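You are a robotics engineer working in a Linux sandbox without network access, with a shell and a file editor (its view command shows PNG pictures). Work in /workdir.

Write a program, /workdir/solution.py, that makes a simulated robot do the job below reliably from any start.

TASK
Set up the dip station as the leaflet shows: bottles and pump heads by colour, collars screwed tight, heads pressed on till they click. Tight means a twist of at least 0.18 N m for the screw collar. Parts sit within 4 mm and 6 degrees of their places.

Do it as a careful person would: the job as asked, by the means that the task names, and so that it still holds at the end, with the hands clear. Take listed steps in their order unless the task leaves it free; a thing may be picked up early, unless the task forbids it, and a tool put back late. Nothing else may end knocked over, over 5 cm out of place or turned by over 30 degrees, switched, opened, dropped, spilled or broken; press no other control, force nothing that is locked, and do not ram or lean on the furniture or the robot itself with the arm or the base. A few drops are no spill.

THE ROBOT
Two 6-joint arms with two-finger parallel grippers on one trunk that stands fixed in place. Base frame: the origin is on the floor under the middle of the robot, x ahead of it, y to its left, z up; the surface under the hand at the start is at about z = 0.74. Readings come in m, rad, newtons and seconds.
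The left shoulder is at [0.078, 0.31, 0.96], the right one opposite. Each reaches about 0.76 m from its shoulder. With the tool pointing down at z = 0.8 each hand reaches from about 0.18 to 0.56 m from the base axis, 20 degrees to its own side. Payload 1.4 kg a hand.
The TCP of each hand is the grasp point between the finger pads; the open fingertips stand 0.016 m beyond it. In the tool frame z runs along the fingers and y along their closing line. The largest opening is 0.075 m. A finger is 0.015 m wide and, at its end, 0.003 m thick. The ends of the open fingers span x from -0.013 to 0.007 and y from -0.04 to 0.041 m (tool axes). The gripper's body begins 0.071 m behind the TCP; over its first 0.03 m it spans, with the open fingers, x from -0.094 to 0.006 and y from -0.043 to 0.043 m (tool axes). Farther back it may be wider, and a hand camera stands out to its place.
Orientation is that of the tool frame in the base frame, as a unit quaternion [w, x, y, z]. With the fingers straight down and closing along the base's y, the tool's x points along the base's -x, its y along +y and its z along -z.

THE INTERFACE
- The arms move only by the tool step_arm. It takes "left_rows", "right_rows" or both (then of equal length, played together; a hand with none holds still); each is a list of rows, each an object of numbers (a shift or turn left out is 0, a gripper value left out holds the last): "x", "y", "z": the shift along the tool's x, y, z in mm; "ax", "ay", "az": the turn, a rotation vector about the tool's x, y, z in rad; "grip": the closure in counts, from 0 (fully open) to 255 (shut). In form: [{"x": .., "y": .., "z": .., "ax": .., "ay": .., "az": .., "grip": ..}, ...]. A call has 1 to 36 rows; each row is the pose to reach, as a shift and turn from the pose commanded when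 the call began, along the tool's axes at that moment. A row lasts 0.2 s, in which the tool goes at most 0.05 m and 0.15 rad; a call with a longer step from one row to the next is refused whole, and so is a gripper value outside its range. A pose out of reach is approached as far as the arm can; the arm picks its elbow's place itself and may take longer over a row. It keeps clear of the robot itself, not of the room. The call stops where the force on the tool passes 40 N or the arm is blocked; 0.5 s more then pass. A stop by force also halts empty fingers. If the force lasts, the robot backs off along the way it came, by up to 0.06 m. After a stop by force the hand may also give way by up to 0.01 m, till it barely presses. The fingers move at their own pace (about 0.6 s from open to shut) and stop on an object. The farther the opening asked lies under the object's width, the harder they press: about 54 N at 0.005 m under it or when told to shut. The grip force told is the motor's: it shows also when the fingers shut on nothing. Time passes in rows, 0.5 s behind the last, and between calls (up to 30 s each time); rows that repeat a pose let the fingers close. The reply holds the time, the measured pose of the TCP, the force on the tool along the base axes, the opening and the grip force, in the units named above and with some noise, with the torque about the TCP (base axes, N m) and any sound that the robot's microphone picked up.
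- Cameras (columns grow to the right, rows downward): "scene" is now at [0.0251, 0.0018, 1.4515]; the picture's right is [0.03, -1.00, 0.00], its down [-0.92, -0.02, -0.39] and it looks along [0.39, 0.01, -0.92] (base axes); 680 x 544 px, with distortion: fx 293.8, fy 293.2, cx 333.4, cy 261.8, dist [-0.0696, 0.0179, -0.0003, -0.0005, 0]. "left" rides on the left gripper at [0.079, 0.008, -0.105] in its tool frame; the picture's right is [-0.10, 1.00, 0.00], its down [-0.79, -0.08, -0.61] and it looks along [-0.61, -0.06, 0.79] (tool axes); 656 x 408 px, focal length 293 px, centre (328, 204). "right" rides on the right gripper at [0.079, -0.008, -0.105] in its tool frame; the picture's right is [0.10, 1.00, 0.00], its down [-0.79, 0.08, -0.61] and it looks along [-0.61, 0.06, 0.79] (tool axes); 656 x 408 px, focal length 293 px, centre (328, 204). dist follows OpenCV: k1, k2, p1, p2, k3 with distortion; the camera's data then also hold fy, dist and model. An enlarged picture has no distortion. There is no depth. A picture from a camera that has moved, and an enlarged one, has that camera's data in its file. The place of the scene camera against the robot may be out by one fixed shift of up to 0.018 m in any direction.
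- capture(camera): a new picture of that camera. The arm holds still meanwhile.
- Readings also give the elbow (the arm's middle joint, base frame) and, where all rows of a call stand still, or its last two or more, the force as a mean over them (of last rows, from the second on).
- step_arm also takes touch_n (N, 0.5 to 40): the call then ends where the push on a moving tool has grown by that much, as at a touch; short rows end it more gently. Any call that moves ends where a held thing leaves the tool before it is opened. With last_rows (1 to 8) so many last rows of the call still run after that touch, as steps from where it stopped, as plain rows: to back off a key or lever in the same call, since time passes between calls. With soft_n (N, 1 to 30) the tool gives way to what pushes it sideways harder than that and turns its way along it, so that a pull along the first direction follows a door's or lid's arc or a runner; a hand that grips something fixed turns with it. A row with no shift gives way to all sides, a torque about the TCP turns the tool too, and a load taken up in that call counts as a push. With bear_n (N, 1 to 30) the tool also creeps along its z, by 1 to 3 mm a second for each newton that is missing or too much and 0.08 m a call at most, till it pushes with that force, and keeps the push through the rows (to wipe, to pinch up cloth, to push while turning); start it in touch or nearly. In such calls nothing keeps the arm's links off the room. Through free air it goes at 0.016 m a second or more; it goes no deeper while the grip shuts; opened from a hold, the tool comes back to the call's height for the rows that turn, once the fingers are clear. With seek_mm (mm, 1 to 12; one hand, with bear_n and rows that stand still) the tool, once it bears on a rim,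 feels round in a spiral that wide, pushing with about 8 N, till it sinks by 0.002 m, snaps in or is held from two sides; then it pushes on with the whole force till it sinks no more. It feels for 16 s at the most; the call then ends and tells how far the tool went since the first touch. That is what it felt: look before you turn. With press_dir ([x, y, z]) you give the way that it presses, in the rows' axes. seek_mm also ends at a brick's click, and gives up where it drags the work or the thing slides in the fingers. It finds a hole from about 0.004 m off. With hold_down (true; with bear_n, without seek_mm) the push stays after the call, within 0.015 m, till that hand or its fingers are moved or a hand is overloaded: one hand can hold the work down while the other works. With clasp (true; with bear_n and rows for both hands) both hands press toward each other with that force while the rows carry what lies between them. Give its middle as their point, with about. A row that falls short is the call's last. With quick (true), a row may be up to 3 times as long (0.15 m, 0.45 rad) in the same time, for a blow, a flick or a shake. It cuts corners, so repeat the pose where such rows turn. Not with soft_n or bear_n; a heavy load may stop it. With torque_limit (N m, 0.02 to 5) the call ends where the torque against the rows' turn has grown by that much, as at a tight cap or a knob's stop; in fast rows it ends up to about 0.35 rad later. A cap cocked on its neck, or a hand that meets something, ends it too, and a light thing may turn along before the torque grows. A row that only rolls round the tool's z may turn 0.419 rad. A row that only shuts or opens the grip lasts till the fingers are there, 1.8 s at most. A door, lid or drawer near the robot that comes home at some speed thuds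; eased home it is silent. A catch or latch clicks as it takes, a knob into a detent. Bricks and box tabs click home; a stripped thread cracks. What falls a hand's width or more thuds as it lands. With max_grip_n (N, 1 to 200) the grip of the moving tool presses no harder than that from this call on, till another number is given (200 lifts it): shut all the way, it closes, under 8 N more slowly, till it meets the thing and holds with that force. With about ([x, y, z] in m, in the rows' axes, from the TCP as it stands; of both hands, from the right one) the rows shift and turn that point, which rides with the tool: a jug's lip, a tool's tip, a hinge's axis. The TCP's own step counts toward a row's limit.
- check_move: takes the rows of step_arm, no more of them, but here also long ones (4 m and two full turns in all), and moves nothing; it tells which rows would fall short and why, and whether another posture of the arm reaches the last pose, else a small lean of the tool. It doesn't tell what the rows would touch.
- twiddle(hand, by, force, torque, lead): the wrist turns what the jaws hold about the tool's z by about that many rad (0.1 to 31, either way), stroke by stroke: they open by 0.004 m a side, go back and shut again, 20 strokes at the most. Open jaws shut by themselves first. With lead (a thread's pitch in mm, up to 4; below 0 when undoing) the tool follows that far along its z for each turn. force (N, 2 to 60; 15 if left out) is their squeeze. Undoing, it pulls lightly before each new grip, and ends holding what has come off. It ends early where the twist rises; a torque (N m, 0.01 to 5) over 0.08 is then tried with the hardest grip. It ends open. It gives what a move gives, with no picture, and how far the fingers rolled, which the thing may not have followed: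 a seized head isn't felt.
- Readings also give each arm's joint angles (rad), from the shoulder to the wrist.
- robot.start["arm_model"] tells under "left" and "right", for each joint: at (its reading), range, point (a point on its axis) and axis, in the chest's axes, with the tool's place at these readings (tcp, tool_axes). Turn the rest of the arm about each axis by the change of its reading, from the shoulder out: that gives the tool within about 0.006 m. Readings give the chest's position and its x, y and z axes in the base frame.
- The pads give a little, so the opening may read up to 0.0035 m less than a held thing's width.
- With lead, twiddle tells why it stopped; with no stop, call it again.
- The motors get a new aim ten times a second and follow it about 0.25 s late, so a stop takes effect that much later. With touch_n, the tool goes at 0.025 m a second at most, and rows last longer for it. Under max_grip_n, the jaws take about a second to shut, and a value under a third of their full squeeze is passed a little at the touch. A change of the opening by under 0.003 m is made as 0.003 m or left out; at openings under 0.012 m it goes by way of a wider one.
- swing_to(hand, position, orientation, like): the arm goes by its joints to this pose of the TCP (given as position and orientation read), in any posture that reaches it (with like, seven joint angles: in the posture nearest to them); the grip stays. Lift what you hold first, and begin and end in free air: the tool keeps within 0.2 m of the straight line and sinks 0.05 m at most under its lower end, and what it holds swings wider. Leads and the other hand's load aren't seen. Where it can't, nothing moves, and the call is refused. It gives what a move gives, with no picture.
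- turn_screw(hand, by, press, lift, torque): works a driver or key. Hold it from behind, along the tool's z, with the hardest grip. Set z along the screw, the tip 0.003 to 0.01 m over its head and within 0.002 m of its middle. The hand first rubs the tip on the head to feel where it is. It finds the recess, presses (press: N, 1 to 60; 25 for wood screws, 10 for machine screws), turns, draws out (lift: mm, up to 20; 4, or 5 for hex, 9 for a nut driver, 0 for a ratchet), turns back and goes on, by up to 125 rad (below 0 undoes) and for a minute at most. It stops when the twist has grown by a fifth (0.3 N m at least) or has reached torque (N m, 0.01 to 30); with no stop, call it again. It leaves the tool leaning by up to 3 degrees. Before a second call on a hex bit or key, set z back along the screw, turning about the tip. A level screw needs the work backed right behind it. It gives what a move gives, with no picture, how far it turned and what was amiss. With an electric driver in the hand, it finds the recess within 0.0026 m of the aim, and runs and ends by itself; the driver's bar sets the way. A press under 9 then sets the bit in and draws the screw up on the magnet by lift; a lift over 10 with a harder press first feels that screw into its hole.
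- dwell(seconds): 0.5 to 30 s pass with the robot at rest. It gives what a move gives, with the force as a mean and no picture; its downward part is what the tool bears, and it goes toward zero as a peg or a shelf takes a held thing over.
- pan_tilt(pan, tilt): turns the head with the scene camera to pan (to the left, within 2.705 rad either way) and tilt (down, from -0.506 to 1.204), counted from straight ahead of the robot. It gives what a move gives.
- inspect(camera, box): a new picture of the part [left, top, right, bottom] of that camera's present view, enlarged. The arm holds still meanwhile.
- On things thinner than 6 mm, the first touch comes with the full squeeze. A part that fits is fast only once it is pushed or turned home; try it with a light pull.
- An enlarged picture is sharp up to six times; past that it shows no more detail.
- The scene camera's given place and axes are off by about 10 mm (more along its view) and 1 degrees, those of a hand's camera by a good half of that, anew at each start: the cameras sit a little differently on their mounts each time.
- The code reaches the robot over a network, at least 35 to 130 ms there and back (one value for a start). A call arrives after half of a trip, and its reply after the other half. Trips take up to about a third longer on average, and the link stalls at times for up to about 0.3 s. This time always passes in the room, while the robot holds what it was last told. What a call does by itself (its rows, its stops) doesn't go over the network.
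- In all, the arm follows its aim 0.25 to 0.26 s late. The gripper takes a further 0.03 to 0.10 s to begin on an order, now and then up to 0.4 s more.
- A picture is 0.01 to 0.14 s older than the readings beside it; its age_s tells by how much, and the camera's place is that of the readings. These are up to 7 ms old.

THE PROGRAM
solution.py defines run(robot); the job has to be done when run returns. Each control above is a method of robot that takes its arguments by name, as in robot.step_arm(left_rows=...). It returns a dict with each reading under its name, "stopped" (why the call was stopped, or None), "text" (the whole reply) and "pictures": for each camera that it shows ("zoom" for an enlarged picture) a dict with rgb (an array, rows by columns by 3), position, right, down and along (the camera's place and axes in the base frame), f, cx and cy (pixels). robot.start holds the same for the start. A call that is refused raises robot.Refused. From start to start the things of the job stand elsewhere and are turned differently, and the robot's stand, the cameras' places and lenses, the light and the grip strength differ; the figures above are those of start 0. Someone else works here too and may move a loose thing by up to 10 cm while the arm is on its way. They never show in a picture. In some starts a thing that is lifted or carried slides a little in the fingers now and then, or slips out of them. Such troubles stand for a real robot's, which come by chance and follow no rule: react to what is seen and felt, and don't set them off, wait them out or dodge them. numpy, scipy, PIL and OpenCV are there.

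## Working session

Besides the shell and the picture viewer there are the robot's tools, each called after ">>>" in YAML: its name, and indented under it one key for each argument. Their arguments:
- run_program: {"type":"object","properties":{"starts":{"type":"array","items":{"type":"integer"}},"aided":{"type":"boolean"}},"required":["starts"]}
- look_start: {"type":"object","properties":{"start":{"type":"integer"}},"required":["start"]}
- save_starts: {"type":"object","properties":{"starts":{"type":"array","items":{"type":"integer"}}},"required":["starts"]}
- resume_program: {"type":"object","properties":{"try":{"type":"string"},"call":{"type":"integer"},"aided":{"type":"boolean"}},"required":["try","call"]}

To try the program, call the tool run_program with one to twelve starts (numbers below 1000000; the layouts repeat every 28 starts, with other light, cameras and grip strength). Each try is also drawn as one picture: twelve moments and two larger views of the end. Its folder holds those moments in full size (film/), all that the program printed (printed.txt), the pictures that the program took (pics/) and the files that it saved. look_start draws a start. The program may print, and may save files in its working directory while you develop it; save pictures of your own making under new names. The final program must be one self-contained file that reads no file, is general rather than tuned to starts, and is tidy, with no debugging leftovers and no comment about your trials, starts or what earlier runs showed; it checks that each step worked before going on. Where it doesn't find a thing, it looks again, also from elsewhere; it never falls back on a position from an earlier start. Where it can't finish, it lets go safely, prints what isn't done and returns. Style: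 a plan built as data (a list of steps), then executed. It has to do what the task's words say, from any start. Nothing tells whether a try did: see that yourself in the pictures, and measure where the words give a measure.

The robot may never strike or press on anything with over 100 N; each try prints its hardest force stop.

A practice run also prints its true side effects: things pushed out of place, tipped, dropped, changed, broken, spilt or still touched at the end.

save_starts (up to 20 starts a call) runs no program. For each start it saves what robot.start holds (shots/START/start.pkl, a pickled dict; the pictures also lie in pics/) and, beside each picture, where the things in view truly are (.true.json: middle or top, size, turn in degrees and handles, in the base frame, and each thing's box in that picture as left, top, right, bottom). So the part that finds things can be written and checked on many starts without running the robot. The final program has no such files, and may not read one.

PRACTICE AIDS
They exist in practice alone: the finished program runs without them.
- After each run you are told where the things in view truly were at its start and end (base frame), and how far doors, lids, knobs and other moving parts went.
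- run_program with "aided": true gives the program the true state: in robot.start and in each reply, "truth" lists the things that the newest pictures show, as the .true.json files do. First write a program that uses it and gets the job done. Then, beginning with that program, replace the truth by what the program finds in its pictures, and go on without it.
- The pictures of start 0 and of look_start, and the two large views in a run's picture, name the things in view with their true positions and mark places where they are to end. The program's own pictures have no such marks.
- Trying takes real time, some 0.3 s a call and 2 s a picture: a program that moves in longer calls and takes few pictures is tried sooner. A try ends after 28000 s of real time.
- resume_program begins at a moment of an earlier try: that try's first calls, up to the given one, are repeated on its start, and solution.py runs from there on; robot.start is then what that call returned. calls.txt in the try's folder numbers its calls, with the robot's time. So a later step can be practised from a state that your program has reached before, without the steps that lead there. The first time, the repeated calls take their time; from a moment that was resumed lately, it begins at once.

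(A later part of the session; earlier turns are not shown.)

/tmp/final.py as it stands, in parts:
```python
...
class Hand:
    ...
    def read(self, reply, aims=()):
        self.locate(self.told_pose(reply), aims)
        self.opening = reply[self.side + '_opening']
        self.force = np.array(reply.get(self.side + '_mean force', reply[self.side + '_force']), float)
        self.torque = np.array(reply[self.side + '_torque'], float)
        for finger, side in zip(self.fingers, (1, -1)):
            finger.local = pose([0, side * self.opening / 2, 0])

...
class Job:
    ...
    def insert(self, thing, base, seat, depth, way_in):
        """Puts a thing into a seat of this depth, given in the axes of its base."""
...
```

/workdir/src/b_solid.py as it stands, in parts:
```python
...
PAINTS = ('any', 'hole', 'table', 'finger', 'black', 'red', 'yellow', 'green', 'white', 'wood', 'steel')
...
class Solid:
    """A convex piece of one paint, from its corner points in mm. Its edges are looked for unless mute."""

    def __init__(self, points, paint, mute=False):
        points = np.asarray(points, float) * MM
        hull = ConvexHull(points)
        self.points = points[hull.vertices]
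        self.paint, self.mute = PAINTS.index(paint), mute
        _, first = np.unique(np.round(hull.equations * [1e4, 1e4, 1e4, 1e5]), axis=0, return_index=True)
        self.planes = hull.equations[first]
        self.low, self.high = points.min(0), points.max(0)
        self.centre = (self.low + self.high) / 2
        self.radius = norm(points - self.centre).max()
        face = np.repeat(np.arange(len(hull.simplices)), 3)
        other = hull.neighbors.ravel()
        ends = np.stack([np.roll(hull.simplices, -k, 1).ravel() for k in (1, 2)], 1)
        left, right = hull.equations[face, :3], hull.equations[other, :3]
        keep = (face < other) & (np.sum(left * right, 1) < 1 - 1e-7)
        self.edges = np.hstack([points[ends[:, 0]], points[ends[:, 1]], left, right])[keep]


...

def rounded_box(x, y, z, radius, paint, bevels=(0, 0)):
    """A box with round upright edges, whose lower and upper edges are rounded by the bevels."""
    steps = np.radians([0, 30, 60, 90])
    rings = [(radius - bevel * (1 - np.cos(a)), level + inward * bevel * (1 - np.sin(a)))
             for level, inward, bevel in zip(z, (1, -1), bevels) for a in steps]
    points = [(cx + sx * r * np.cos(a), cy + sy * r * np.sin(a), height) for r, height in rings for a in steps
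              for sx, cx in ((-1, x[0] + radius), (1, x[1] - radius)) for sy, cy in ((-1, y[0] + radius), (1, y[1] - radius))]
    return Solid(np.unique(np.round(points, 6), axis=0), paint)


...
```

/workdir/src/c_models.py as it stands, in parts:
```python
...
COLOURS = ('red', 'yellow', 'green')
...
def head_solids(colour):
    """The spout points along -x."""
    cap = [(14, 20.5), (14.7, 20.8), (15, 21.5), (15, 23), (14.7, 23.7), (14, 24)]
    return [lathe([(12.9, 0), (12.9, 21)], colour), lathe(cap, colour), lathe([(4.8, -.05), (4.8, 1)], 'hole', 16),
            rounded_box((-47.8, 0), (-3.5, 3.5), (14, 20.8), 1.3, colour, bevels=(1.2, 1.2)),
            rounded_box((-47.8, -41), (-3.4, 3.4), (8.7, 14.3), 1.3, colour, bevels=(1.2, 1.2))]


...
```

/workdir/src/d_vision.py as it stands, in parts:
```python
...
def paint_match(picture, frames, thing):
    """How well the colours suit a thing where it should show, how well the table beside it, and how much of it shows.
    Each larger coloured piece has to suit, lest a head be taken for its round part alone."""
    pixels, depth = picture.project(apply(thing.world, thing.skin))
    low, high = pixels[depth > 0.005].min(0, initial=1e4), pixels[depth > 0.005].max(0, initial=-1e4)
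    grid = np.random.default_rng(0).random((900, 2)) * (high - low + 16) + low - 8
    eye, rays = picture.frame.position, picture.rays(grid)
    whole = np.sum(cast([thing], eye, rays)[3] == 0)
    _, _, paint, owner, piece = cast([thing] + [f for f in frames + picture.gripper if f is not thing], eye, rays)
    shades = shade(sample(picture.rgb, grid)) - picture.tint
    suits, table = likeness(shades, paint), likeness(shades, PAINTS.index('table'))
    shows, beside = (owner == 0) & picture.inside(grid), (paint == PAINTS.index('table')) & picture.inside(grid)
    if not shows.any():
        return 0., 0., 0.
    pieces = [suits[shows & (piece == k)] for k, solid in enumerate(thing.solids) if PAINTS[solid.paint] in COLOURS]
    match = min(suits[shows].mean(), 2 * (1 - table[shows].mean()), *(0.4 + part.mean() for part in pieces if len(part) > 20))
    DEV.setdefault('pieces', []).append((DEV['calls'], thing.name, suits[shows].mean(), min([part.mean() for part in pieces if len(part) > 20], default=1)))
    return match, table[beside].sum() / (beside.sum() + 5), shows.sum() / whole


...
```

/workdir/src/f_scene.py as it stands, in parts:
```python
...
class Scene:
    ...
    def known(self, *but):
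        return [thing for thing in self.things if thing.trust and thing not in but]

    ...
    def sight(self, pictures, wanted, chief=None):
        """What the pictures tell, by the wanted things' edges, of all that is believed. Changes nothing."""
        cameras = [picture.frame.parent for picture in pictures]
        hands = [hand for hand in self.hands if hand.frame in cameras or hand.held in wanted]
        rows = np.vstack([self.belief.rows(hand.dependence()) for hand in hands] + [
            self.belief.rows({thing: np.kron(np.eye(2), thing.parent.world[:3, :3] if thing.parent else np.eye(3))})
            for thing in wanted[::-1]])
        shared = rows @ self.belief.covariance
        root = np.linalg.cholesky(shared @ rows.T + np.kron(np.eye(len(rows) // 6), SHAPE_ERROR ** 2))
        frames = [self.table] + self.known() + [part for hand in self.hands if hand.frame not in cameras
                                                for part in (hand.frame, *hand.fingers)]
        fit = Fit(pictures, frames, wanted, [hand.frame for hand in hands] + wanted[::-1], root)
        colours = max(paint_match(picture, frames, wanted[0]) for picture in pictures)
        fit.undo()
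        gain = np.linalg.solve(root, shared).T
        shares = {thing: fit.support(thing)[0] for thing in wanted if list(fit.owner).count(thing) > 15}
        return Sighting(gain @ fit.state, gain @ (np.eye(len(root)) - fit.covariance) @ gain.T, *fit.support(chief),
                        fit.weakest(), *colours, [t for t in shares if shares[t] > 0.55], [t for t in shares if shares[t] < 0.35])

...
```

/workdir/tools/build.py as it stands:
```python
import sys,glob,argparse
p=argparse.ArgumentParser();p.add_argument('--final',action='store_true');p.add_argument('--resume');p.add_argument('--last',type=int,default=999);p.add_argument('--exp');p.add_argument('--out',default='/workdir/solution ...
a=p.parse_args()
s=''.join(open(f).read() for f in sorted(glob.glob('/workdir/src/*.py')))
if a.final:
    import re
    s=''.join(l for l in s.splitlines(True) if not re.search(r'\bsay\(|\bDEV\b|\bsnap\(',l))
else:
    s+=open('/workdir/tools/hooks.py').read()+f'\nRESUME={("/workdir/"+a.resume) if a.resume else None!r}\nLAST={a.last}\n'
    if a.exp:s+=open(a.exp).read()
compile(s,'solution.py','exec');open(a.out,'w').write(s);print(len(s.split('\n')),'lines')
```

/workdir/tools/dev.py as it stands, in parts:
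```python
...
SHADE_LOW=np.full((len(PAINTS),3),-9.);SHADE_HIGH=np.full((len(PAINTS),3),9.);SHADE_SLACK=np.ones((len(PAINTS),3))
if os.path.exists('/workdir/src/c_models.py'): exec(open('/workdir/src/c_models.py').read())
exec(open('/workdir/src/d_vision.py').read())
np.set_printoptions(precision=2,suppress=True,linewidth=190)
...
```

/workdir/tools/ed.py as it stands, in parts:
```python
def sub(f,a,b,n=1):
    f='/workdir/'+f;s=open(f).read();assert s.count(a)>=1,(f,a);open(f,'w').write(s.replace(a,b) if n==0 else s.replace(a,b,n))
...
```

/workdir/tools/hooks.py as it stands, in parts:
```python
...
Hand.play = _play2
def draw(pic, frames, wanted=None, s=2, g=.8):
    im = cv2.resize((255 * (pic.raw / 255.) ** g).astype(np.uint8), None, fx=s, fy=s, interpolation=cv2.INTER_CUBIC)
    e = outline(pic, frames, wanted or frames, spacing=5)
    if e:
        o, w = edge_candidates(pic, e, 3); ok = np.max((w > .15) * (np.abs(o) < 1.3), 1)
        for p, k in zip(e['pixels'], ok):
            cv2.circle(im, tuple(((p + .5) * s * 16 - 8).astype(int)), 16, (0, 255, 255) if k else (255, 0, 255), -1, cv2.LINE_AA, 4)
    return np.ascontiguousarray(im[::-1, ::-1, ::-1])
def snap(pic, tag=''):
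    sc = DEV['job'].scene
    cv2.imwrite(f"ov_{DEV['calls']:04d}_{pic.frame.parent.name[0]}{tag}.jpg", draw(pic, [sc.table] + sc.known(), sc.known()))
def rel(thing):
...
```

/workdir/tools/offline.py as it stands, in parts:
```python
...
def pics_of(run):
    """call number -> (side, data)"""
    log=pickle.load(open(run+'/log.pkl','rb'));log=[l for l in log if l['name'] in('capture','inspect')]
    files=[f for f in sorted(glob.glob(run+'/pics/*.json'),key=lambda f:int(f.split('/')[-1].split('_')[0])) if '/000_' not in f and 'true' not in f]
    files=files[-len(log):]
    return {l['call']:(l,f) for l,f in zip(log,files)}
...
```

View /workdir/view/m.jpg

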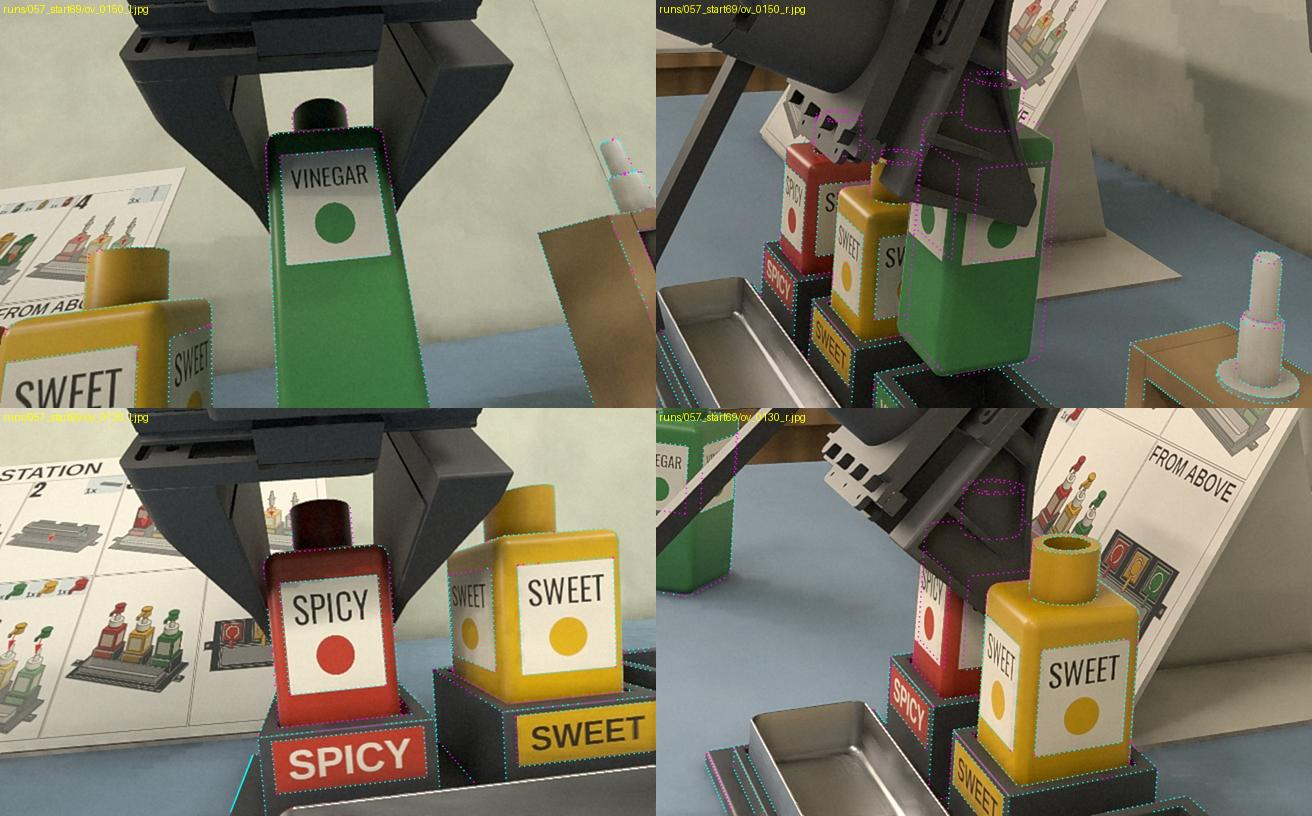

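```bash
cd /workdir; python - <<'E'
import sys;sys.path.insert(0,'tools')
from ed import *
sub('src/b_solid.py','''    """A convex piece of one paint, from its corner points in mm. Its edges are looked for unless mute."""

    def __init__(self, points, paint, mute=False):''','''    """A convex piece of one paint, from its corner points in mm. Its edges are looked for unless it is mute.
    A telltale piece is the only one that shows how its thing is turned."""

    def __init__(self, points, paint, mute=False, telltale=False):''')
sub('src/b_solid.py',"self.paint, self.mute = PAINTS.index(paint), mute","self.paint, self.mute, self.telltale = PAINTS.index(paint), mute, telltale")
sub('src/b_solid.py',"def rounded_box(x, y, z, radius, paint, bevels=(0, 0)):","def rounded_box(x, y, z, radius, paint, bevels=(0, 0), **options):")
sub('src/b_solid.py',"return Solid(np.unique(np.round(points, 6), axis=0), paint)","return Solid(np.unique(np.round(points, 6), axis=0), paint, **options)")
sub('src/c_models.py',"(14, 20.8), 1.3, colour, bevels=(1.2, 1.2)),","(14, 20.8), 1.3, colour, bevels=(1.2, 1.2), telltale=True),")
sub('src/d_vision.py',"    Each larger coloured piece has to suit, lest a head be taken for its round part alone.","    A telltale piece has to suit by itself, unless it lies in deep shadow.")
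sub('src/d_vision.py',"    pieces = [suits[shows & (piece == k)] for k, solid in enumerate(thing.solids) if PAINTS[solid.paint] in COLOURS]\n",
"    pieces = [suits[shows & (piece == k) & (shades[:, 2] > 3.5)] for k, solid in enumerate(thing.solids) if solid.telltale]\n")
sub('src/f_scene.py','''        frames = [self.table] + self.known() + [part for hand in self.hands if hand.frame not in cameras
                                                for part in (hand.frame, *hand.fingers)]
''','''        frames = [self.table] + self.known() + [part for hand in self.hands if [hand.frame] != cameras
                                                for part in (hand.frame, *hand.fingers)]
''')
sub('tools/hooks.py',"def draw(pic,","Solid.telltale = False\ndef draw(pic,")
sub('tools/hooks.py',"draw(pic, [sc.table] + sc.known(), sc.known())","draw(pic, [sc.table] + sc.known() + [p for h in sc.hands for p in (h.frame, *h.fingers) if h.frame is not pic.frame.parent and pic.frame.parent.name not in 'ab'], sc.known())")
E
ls runs/057_start69/pics | wc -l; cat > /tmp/t1.py <<'E'
exec(open('tools/offline.py').read())
import re
run=sys.argv[1]; P=pics_of(run)
t=open(run+'/log.txt').read()
print(len(P))
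E
python /tmp/t1.py runs/057_start69; grep -c . runs/057_start69/log.txt
```

```text
700
347
775
```

```bash
cd /workdir; python tools/build.py; du -sh runs; df -h /workdir | tail -1
```

```text
2341 lines
6.3G	runs
/dev/vda        252G  7.7G   74G  10% /
```

>>> run_program:
  starts: [89,90,91,92,93,94,95,96]
  aided: true

```text
start 89: the program ran to its end; ended at 1583 s after 884 calls; force stops 1, the hardest at 40 N; side effects: none; picture: runs/058_start89/film.png
truly, at the start (base frame, m): drip pan middle [0.381, 0.24, 0.752], turned -94.0 degrees; red dip bottle middle [0.556, 0.313, 0.801], turned -92.0 degrees; pump middle [0.628, -0.24, 0.826], turned -90.0 degrees; yellow dip bottle middle [0.538, 0.24, 0.801], turned -106.0 degrees; pump middle [0.628, -0.3, 0.826], turned -90.0 degrees; green dip bottle middle [0.471, 0.397, 0.801], turned -76.0 degrees; pump middle [0.628, -0.36, 0.826], turned -90.0 degrees; screw collar middle [0.508, -0.179, 0.749], turned -108.0 degrees; red pump head middle [0.356, -0.151, 0.752], turned 165.0 degrees; screw collar middle [0.562, -0.272, 0.749], turned -104.0 degrees; yellow pump head middle [0.345, -0.252, 0.752], turned -156.0 degrees; screw collar middle [0.562, -0.376, 0.749], turned -77.0 degrees; green pump head middle [0.442, -0.04, 0.752], turned -140.0 degrees
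truly, at the end (base frame, m): drip pan middle [0.54, 0.0, 0.758], turned -90.0 degrees; red dip bottle middle [0.607, 0.084, 0.807], turned -90.0 degrees; pump middle [0.608, 0.084, 0.834], turned -59.0 degrees; yellow dip bottle middle [0.608, 0.0, 0.807], turned -90.0 degrees; pump middle [0.607, 0.001, 0.834], turned -76.0 degrees; green dip bottle middle [0.608, -0.085, 0.807], turned -90.0 degrees; pump middle [0.607, -0.085, 0.834], turned -74.0 degrees; screw collar middle [0.608, -0.085, 0.865], turned -126.0 degrees; red pump head middle [0.591, 0.084, 0.912], turned -90.0 degrees; screw collar middle [0.607, 0.084, 0.865], turned -81.0 degrees; yellow pump head middle [0.591, 0.001, 0.912], turned -90.0 degrees; screw collar middle [0.608, 0.0, 0.865], turned -65.0 degrees; green pump head middle [0.591, -0.085, 0.913], turned -90.0 degrees; leaflet middle [0.745, 0.317, 0.873], turned -84.0 degrees
left: 0

start 90: the program ran to its end; ended at 1639 s after 945 calls; force stops 0; side effects: none; picture: runs/058_start90/film.png
truly, at the start (base frame, m): drip pan middle [0.361, 0.167, 0.752], turned -102.0 degrees; red dip bottle middle [0.657, 0.293, 0.801], turned -74.0 degrees; pump middle [0.628, -0.24, 0.826], turned -90.0 degrees; yellow dip bottle middle [0.532, 0.234, 0.801], turned -101.0 degrees; pump middle [0.628, -0.3, 0.826], turned -90.0 degrees; green dip bottle middle [0.57, 0.38, 0.801], turned -52.0 degrees; pump middle [0.628, -0.36, 0.826], turned -90.0 degrees; screw collar middle [0.403, -0.075, 0.749], turned -93.0 degrees; red pump head middle [0.315, -0.223, 0.752], turned -169.0 degrees; screw collar middle [0.518, -0.213, 0.749], turned -83.0 degrees; yellow pump head middle [0.444, -0.371, 0.752], turned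 -151.0 degrees; screw collar middle [0.518, -0.298, 0.749], turned -87.0 degrees; green pump head middle [0.409, -0.169, 0.752], turned 177.0 degrees
truly, at the end (base frame, m): drip pan middle [0.54, 0.0, 0.758], turned -90.0 degrees; red dip bottle middle [0.608, 0.085, 0.807], turned -90.0 degrees; pump middle [0.607, 0.085, 0.834], turned -46.0 degrees; yellow dip bottle middle [0.607, 0.0, 0.807], turned -90.0 degrees; pump middle [0.607, 0.0, 0.834], turned -74.0 degrees; green dip bottle middle [0.608, -0.085, 0.807], turned -91.0 degrees; pump middle [0.608, -0.085, 0.834], turned -54.0 degrees; screw collar middle [0.608, 0.085, 0.865], turned -86.0 degrees; red pump head middle [0.591, 0.085, 0.912], turned -90.0 degrees; screw collar middle [0.607, 0.0, 0.865], turned -90.0 degrees; yellow pump head middle [0.591, 0.001, 0.912], turned -90.0 degrees; screw collar middle [0.608, -0.085, 0.865], turned -92.0 degrees; green pump head middle [0.591, -0.085, 0.912], turned -90.0 degrees; leaflet middle [0.814, 0.266, 0.873], turned -90.0 degrees
left: 0

start 91: the program ran to its end; ended at 1627 s after 941 calls; force stops 0; side effects: none; picture: runs/058_start91/film.png
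truly, at the start (base frame, m): drip pan middle [0.411, 0.24, 0.752], turned -121.0 degrees; red dip bottle middle [0.648, 0.204, 0.801], turned -76.0 degrees; pump middle [0.628, -0.24, 0.826], turned -90.0 degrees; yellow dip bottle middle [0.563, 0.221, 0.801], turned -74.0 degrees; pump middle [0.628, -0.3, 0.826], turned -90.0 degrees; green dip bottle middle [0.435, 0.396, 0.801], turned -70.0 degrees; pump middle [0.628, -0.36, 0.826], turned -90.0 degrees; screw collar middle [0.518, -0.212, 0.749], turned -106.0 degrees; red pump head middle [0.4, -0.289, 0.752], turned -173.0 degrees; screw collar middle [0.516, -0.279, 0.749], turned -96.0 degrees; yellow pump head middle [0.443, -0.401, 0.752], turned 163.0 degrees; screw collar middle [0.548, -0.392, 0.749], turned -96.0 degrees; green pump head middle [0.405, -0.052, 0.752], turned -126.0 degrees
truly, at the end (base frame, m): drip pan middle [0.541, 0.0, 0.758], turned -90.0 degrees; red dip bottle middle [0.608, 0.085, 0.807], turned -90.0 degrees; pump middle [0.608, 0.085, 0.834], turned -81.0 degrees; yellow dip bottle middle [0.608, 0.0, 0.807], turned -90.0 degrees; pump middle [0.608, 0.0, 0.834], turned -48.0 degrees; green dip bottle middle [0.607, -0.085, 0.807], turned 180.0 degrees; pump middle [0.607, -0.085, 0.834], turned -43.0 degrees; screw collar middle [0.608, 0.0, 0.865], turned -77.0 degrees; red pump head middle [0.592, 0.085, 0.913], turned -90.0 degrees; screw collar middle [0.608, 0.085, 0.865], turned -72.0 degrees; yellow pump head middle [0.591, 0.0, 0.912], turned -90.0 degrees; screw collar middle [0.607, -0.085, 0.865], turned -89.0 degrees; green pump head middle [0.591, -0.085, 0.912], turned -90.0 degrees
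left: 0

start 92: the program ran to its end; ended at 230 s after 107 calls; force stops 0; side effects: none; picture: runs/058_start92/film.png
truly, at the start (base frame, m): drip pan middle [0.412, 0.22, 0.752], turned -83.0 degrees; red dip bottle middle [0.686, 0.201, 0.801], turned -87.0 degrees; pump middle [0.628, -0.24, 0.826], turned -90.0 degrees; yellow dip bottle middle [0.535, 0.243, 0.801], turned -69.0 degrees; pump middle [0.628, -0.3, 0.826], turned -90.0 degrees; green dip bottle middle [0.584, 0.395, 0.801], turned -70.0 degrees; pump middle [0.628, -0.36, 0.826], turned -90.0 degrees; screw collar middle [0.516, -0.211, 0.749], turned -64.0 degrees; red pump head middle [0.367, -0.214, 0.752], turned -147.0 degrees; screw collar middle [0.538, -0.275, 0.749], turned -88.0 degrees; yellow pump head middle [0.467, -0.4, 0.752], turned 169.0 degrees; screw collar middle [0.555, -0.394, 0.749], turned -90.0 degrees; green pump head middle [0.445, -0.068, 0.752], turned -151.0 degrees
truly, at the end (base frame, m): drip pan middle [0.537, 0.002, 0.767], turned -89.0 degrees; red dip bottle middle [0.686, 0.201, 0.801], turned -87.0 degrees; pump middle [0.628, -0.24, 0.826], turned -90.0 degrees; yellow dip bottle middle [0.535, 0.243, 0.801], turned -69.0 degrees; pump middle [0.628, -0.3, 0.826], turned -90.0 degrees; green dip bottle middle [0.584, 0.395, 0.801], turned -70.0 degrees; pump middle [0.628, -0.36, 0.826], turned -90.0 degrees; screw collar middle [0.516, -0.211, 0.749], turned -64.0 degrees; red pump head middle [0.367, -0.214, 0.752], turned -147.0 degrees; screw collar middle [0.538, -0.275, 0.749], turned -88.0 degrees; yellow pump head middle [0.467, -0.4, 0.752], turned 169.0 degrees; screw collar middle [0.555, -0.394,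 0.749], turned -90.0 degrees; green pump head middle [0.42, -0.037, 0.752], turned -165.0 degrees; leaflet middle [0.843, 0.333, 0.873], turned -92.0 degrees
put the drip pan into its recess: the pan slipped out of the fingers
put the drip pan into its recess: no clear way for the left hand
put the drip pan into its recess: no clear way for the left hand
put the drip pan into its recess: no clear way for the left hand
put the drip pan into its recess: no clear way for the left hand
put the drip pan into its recess: no clear way for the left hand
put the drip pan into its recess: no clear way for the left hand
left: 17

start 93: the program ran to its end; ended at 1869 s after 1007 calls; force stops 1, the hardest at 43 N; side effects: none; picture: runs/058_start93/film.png
truly, at the start (base frame, m): drip pan middle [0.354, 0.173, 0.752], turned -53.0 degrees; red dip bottle middle [0.654, 0.244, 0.801], turned -97.0 degrees; pump middle [0.628, -0.24, 0.826], turned -90.0 degrees; yellow dip bottle middle [0.555, 0.226, 0.801], turned -95.0 degrees; pump middle [0.628, -0.3, 0.826], turned -90.0 degrees; green dip bottle middle [0.478, 0.392, 0.801], turned -93.0 degrees; pump middle [0.628, -0.36, 0.826], turned -90.0 degrees; screw collar middle [0.55, -0.21, 0.749], turned -69.0 degrees; red pump head middle [0.379, -0.275, 0.752], turned 165.0 degrees; screw collar middle [0.487, -0.268, 0.749], turned -110.0 degrees; yellow pump head middle [0.385, -0.371, 0.752], turned 166.0 degrees; screw collar middle [0.529, -0.39, 0.749], turned -117.0 degrees; green pump head middle [0.368, -0.087, 0.752], turned -158.0 degrees
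truly, at the end (base frame, m): drip pan middle [0.54, 0.0, 0.758], turned -90.0 degrees; red dip bottle middle [0.608, 0.084, 0.807], turned -90.0 degrees; pump middle [0.608, 0.085, 0.834], turned -39.0 degrees; yellow dip bottle middle [0.608, 0.0, 0.807], turned -90.0 degrees; pump middle [0.609, 0.0, 0.834], turned -59.0 degrees; green dip bottle middle [0.608, -0.085, 0.807], turned -90.0 degrees; pump middle [0.608, -0.085, 0.834], turned 105.0 degrees; screw collar middle [0.608, 0.084, 0.865], turned -27.0 degrees; red pump head middle [0.592, 0.085, 0.912], turned -90.0 degrees; screw collar middle [0.608, 0.0, 0.865], turned -84.0 degrees; yellow pump head middle [0.592, 0.001, 0.912], turned -91.0 degrees; screw collar middle [0.608, -0.085, 0.865], turned -104.0 degrees; green pump head middle [0.592, -0.085, 0.912], turned -90.0 degrees; leaflet middle [0.808, 0.234, 0.873], turned -87.0 degrees
put a pump into the right bottle: the pump slipped out of the fingers
screw a collar onto the left bottle: the left hand ran into something
screw a collar onto the right bottle: the collar isn't where it was
left: 0

start 94: the program ran to its end; ended at 1590 s after 862 calls; force stops 0; side effects: none; picture: runs/058_start94/film.png
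truly, at the start (base frame, m): drip pan middle [0.373, 0.218, 0.752], turned -81.0 degrees; red dip bottle middle [0.559, 0.298, 0.801], turned -63.0 degrees; pump middle [0.628, -0.24, 0.826], turned -90.0 degrees; yellow dip bottle middle [0.558, 0.22, 0.801], turned -109.0 degrees; pump middle [0.628, -0.3, 0.826], turned -90.0 degrees; green dip bottle middle [0.562, 0.388, 0.801], turned -51.0 degrees; pump middle [0.628, -0.36, 0.826], turned -90.0 degrees; screw collar middle [0.561, -0.197, 0.749], turned -98.0 degrees; red pump head middle [0.354, -0.232, 0.752], turned 154.0 degrees; screw collar middle [0.495, -0.24, 0.749], turned -83.0 degrees; yellow pump head middle [0.433, -0.397, 0.752], turned -158.0 degrees; screw collar middle [0.565, -0.381, 0.749], turned -83.0 degrees; green pump head middle [0.37, -0.076, 0.752], turned 161.0 degrees
truly, at the end (base frame, m): drip pan middle [0.54, -0.001, 0.758], turned -90.0 degrees; red dip bottle middle [0.608, 0.085, 0.807], turned -90.0 degrees; pump middle [0.608, 0.085, 0.834], turned -64.0 degrees; yellow dip bottle middle [0.607, 0.0, 0.807], turned -90.0 degrees; pump middle [0.607, 0.0, 0.834], turned -65.0 degrees; green dip bottle middle [0.608, -0.085, 0.807], turned -90.0 degrees; pump middle [0.608, -0.086, 0.834], turned -48.0 degrees; screw collar middle [0.608, -0.085, 0.865], turned -119.0 degrees; red pump head middle [0.591, 0.085, 0.912], turned -91.0 degrees; screw collar middle [0.608, 0.085, 0.865], turned -60.0 degrees; yellow pump head middle [0.591, 0.0, 0.913], turned -90.0 degrees; screw collar middle [0.607, 0.0, 0.865], turned -62.0 degrees; green pump head middle [0.592, -0.085, 0.913], turned -90.0 degrees; leaflet middle [0.818, 0.313, 0.873], turned -76.0 degrees
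press the head onto the middle pump: the yellow head isn't where it was
left: 0

start 95: the program ran to its end; ended at 2214 s after 1211 calls; force stops 0; side effects: none; picture: runs/058_start95/film.png
truly, at the start (base frame, m): drip pan middle [0.38, 0.155, 0.752], turned -111.0 degrees; red dip bottle middle [0.549, 0.307, 0.801], turned -85.0 degrees; pump middle [0.628, -0.24, 0.826], turned -90.0 degrees; yellow dip bottle middle [0.52, 0.197, 0.801], turned -68.0 degrees; pump middle [0.628, -0.3, 0.826], turned -90.0 degrees; green dip bottle middle [0.528, 0.406, 0.801], turned -94.0 degrees; pump middle [0.628, -0.36, 0.826], turned -90.0 degrees; screw collar middle [0.564, -0.197, 0.749], turned -89.0 degrees; red pump head middle [0.329, -0.153, 0.752], turned -157.0 degrees; screw collar middle [0.522, -0.27, 0.749], turned -61.0 degrees; yellow pump head middle [0.423, -0.325, 0.752], turned -150.0 degrees; screw collar middle [0.564, -0.337, 0.749], turned -123.0 degrees; green pump head middle [0.393, -0.118, 0.752], turned 163.0 degrees
truly, at the end (base frame, m): drip pan middle [0.54, 0.0, 0.758], turned -90.0 degrees; red dip bottle middle [0.607, 0.085, 0.807], turned -90.0 degrees; pump middle [0.607, 0.086, 0.834], turned -49.0 degrees; yellow dip bottle middle [0.608, 0.0, 0.807], turned -91.0 degrees; pump middle [0.608, 0.0, 0.834], turned -52.0 degrees; green dip bottle middle [0.607, -0.085, 0.807], turned -90.0 degrees; pump middle [0.607, -0.085, 0.834], turned -75.0 degrees; screw collar middle [0.608, 0.0, 0.865], turned -30.0 degrees; red pump head middle [0.591, 0.086, 0.912], turned -91.0 degrees; screw collar middle [0.607, -0.085, 0.865], turned -78.0 degrees; yellow pump head middle [0.592, 0.001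, 0.913], turned -91.0 degrees; screw collar middle [0.607, 0.085, 0.865], turned -100.0 degrees; green pump head middle [0.591, -0.085, 0.913], turned -90.0 degrees; leaflet middle [0.792, 0.294, 0.873], turned -75.0 degrees
screw a collar onto the middle bottle: the collar slipped out of the fingers
screw a collar onto the right bottle: the collar slipped out of the fingers
press the head onto the right pump: the green head slipped out of the fingers
left: 0

start 96: the program ran to its end; ended at 1717 s after 973 calls; force stops 0; side effects: none; picture: runs/058_start96/film.png
truly, at the start (base frame, m): drip pan middle [0.344, 0.112, 0.752], turned -91.0 degrees; red dip bottle middle [0.638, 0.336, 0.801], turned -51.0 degrees; pump middle [0.628, -0.24, 0.826], turned -90.0 degrees; yellow dip bottle middle [0.561, 0.243, 0.801], turned -113.0 degrees; pump middle [0.628, -0.3, 0.826], turned -90.0 degrees; green dip bottle middle [0.464, 0.388, 0.801], turned -109.0 degrees; pump middle [0.628, -0.36, 0.826], turned -90.0 degrees; screw collar middle [0.568, -0.208, 0.749], turned -113.0 degrees; red pump head middle [0.363, -0.163, 0.752], turned -177.0 degrees; screw collar middle [0.492, -0.256, 0.749], turned -78.0 degrees; yellow pump head middle [0.331, -0.291, 0.752], turned 166.0 degrees; screw collar middle [0.495, -0.33, 0.749], turned -87.0 degrees; green pump head middle [0.427, -0.072, 0.752], turned 169.0 degrees
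truly, at the end (base frame, m): drip pan middle [0.539, 0.0, 0.758], turned -90.0 degrees; red dip bottle middle [0.608, 0.085, 0.807], turned -91.0 degrees; pump middle [0.608, 0.085, 0.834], turned -71.0 degrees; yellow dip bottle middle [0.608, 0.0, 0.807], turned -90.0 degrees; pump middle [0.607, 0.0, 0.834], turned -54.0 degrees; green dip bottle middle [0.608, -0.085, 0.807], turned -91.0 degrees; pump middle [0.608, -0.085, 0.834], turned -76.0 degrees; screw collar middle [0.608, -0.085, 0.865], turned -98.0 degrees; red pump head middle [0.591, 0.085, 0.912], turned -91.0 degrees; screw collar middle [0.608, 0.0, 0.865], turned -49.0 degrees; yellow pump head middle [0.591, 0.0, 0.912], turned -90.0 degrees; screw collar middle [0.608, 0.085, 0.865], turned -43.0 degrees; green pump head middle [0.592, -0.085, 0.912], turned -90.0 degrees
left: 0
```

```bash
cd /workdir && ls && wc -l src/* && cat tools/sum.sh tools/lg.sh && tools/lg.sh runs/058_start92 | tail -60
```

```text
pics
runs
shots
solution.py
src
start0
tools
view
    83 src/a_math.py
   130 src/b_solid.py
    98 src/c_models.py
   401 src/d_vision.py
   320 src/e_arm.py
   315 src/f_scene.py
   286 src/g_plan.py
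   569 src/h_job.py
  2202 total
#!/bin/bash
for d in "$@"; do echo "== $d $(tail -1 $d/log.txt)"; grep -A0 "TROUBLE\|Error\|LEFT\|not in\|thud\|left the tool\|40 N\|blocked\|crack" $d/log.txt | cut -c1-${W:-170} | head -${N:-25}; done
#!/bin/bash
# key lines of a log
grep "DROP\|STEP\|TRACK\|IDENT\|RESCUE\|RELEASE\|HOP\|TROUBLE\|Error\|LEFT\|not in\|thud\|left the tool\|40 N\|blocked\|crack\|False\|Traceback" $1/log.txt | cut -c1-${W:-170}
[0 0s] STEP 0 check the left camera
[6 5s] STEP 1 check the right camera
[12 9s] STEP 2 find the parts
[32 60s] STEP 3 put the drip pan into its recess
[32 60s] HOP pan left lean 40 True [542.4 -16.2 745.9] tilt 0>0
[45 89s]    robot: left stopped in row 25 (left hand): the held thing left the tool; the commanded pose is now the measured one 
[45 89s] TROUBLE the pan slipped out of the fingers
[50 95s] STEP 3 put the drip pan into its recess
[50 95s] TRACK pan [544.6 -15.2 765. ]
[58 114s] IDENTIFIED pan 61 of 122 0.99 796 c0.57 False tilt 10 [-73.8   2.2  16.6] err [-0.7 -0.2  1.4] yaw -0.2 tilt 11
[58 114s] RESCUE green head left w 28 tool z [0.33, -0.37, -0.87] slant 0.00 [ 0.  0. 15.]
[76 171s] RELEASE green head [423.9 -66.7 740.1] tilt 1 lean 30
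[85 181s] TRACK green head [422.2 -62.4 765. ]
[93 198s] IDENTIFIED green head 14 of 62 0.94 248 c0.70 True tilt 0 [-184.6  -53.4    0.2] err [-1.  -0.7 -0.3] yaw 0.4 tilt 0
[93 198s] RESCUE pan left w 50 tool z [-0.16, -0.46, -0.87] slant 0.18 [ 0.  42.  24.5]
[95 214s] TROUBLE no clear way for the left hand
[97 216s] STEP 3 put the drip pan into its recess
[97 216s] RESCUE pan left w 50 tool z [-0.16, -0.46, -0.87] slant 0.18 [ 0.  42.  24.5]
[97 216s] TROUBLE no clear way for the left hand
[99 219s] STEP 3 put the drip pan into its recess
[99 219s] RESCUE pan left w 50 tool z [-0.16, -0.46, -0.87] slant 0.18 [ 0.  42.  24.5]
[99 219s] TROUBLE no clear way for the left hand
[101 222s] STEP 3 put the drip pan into its recess
[101 222s] RESCUE pan left w 50 tool z [-0.16, -0.46, -0.87] slant 0.18 [ 0.  42.  24.5]
[101 222s] TROUBLE no clear way for the left hand
[103 225s] STEP 3 put the drip pan into its recess
[103 225s] RESCUE pan left w 50 tool z [-0.16, -0.46, -0.87] slant 0.18 [ 0.  42.  24.5]
[103 225s] TROUBLE no clear way for the left hand
[105 228s] STEP 3 put the drip pan into its recess
[105 228s] RESCUE pan left w 50 tool z [-0.16, -0.46, -0.87] slant 0.18 [ 0.  42.  24.5]
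[105 228s] TROUBLE no clear way for the left hand
[107 230s] STEP 19 take the hands clear
[107 230s] LEFT ['put the drip pan into its recess', 'put the middle bottle into its pocket', 'put the left bottle into its pocket', 'put the right bottle into its pocket
```

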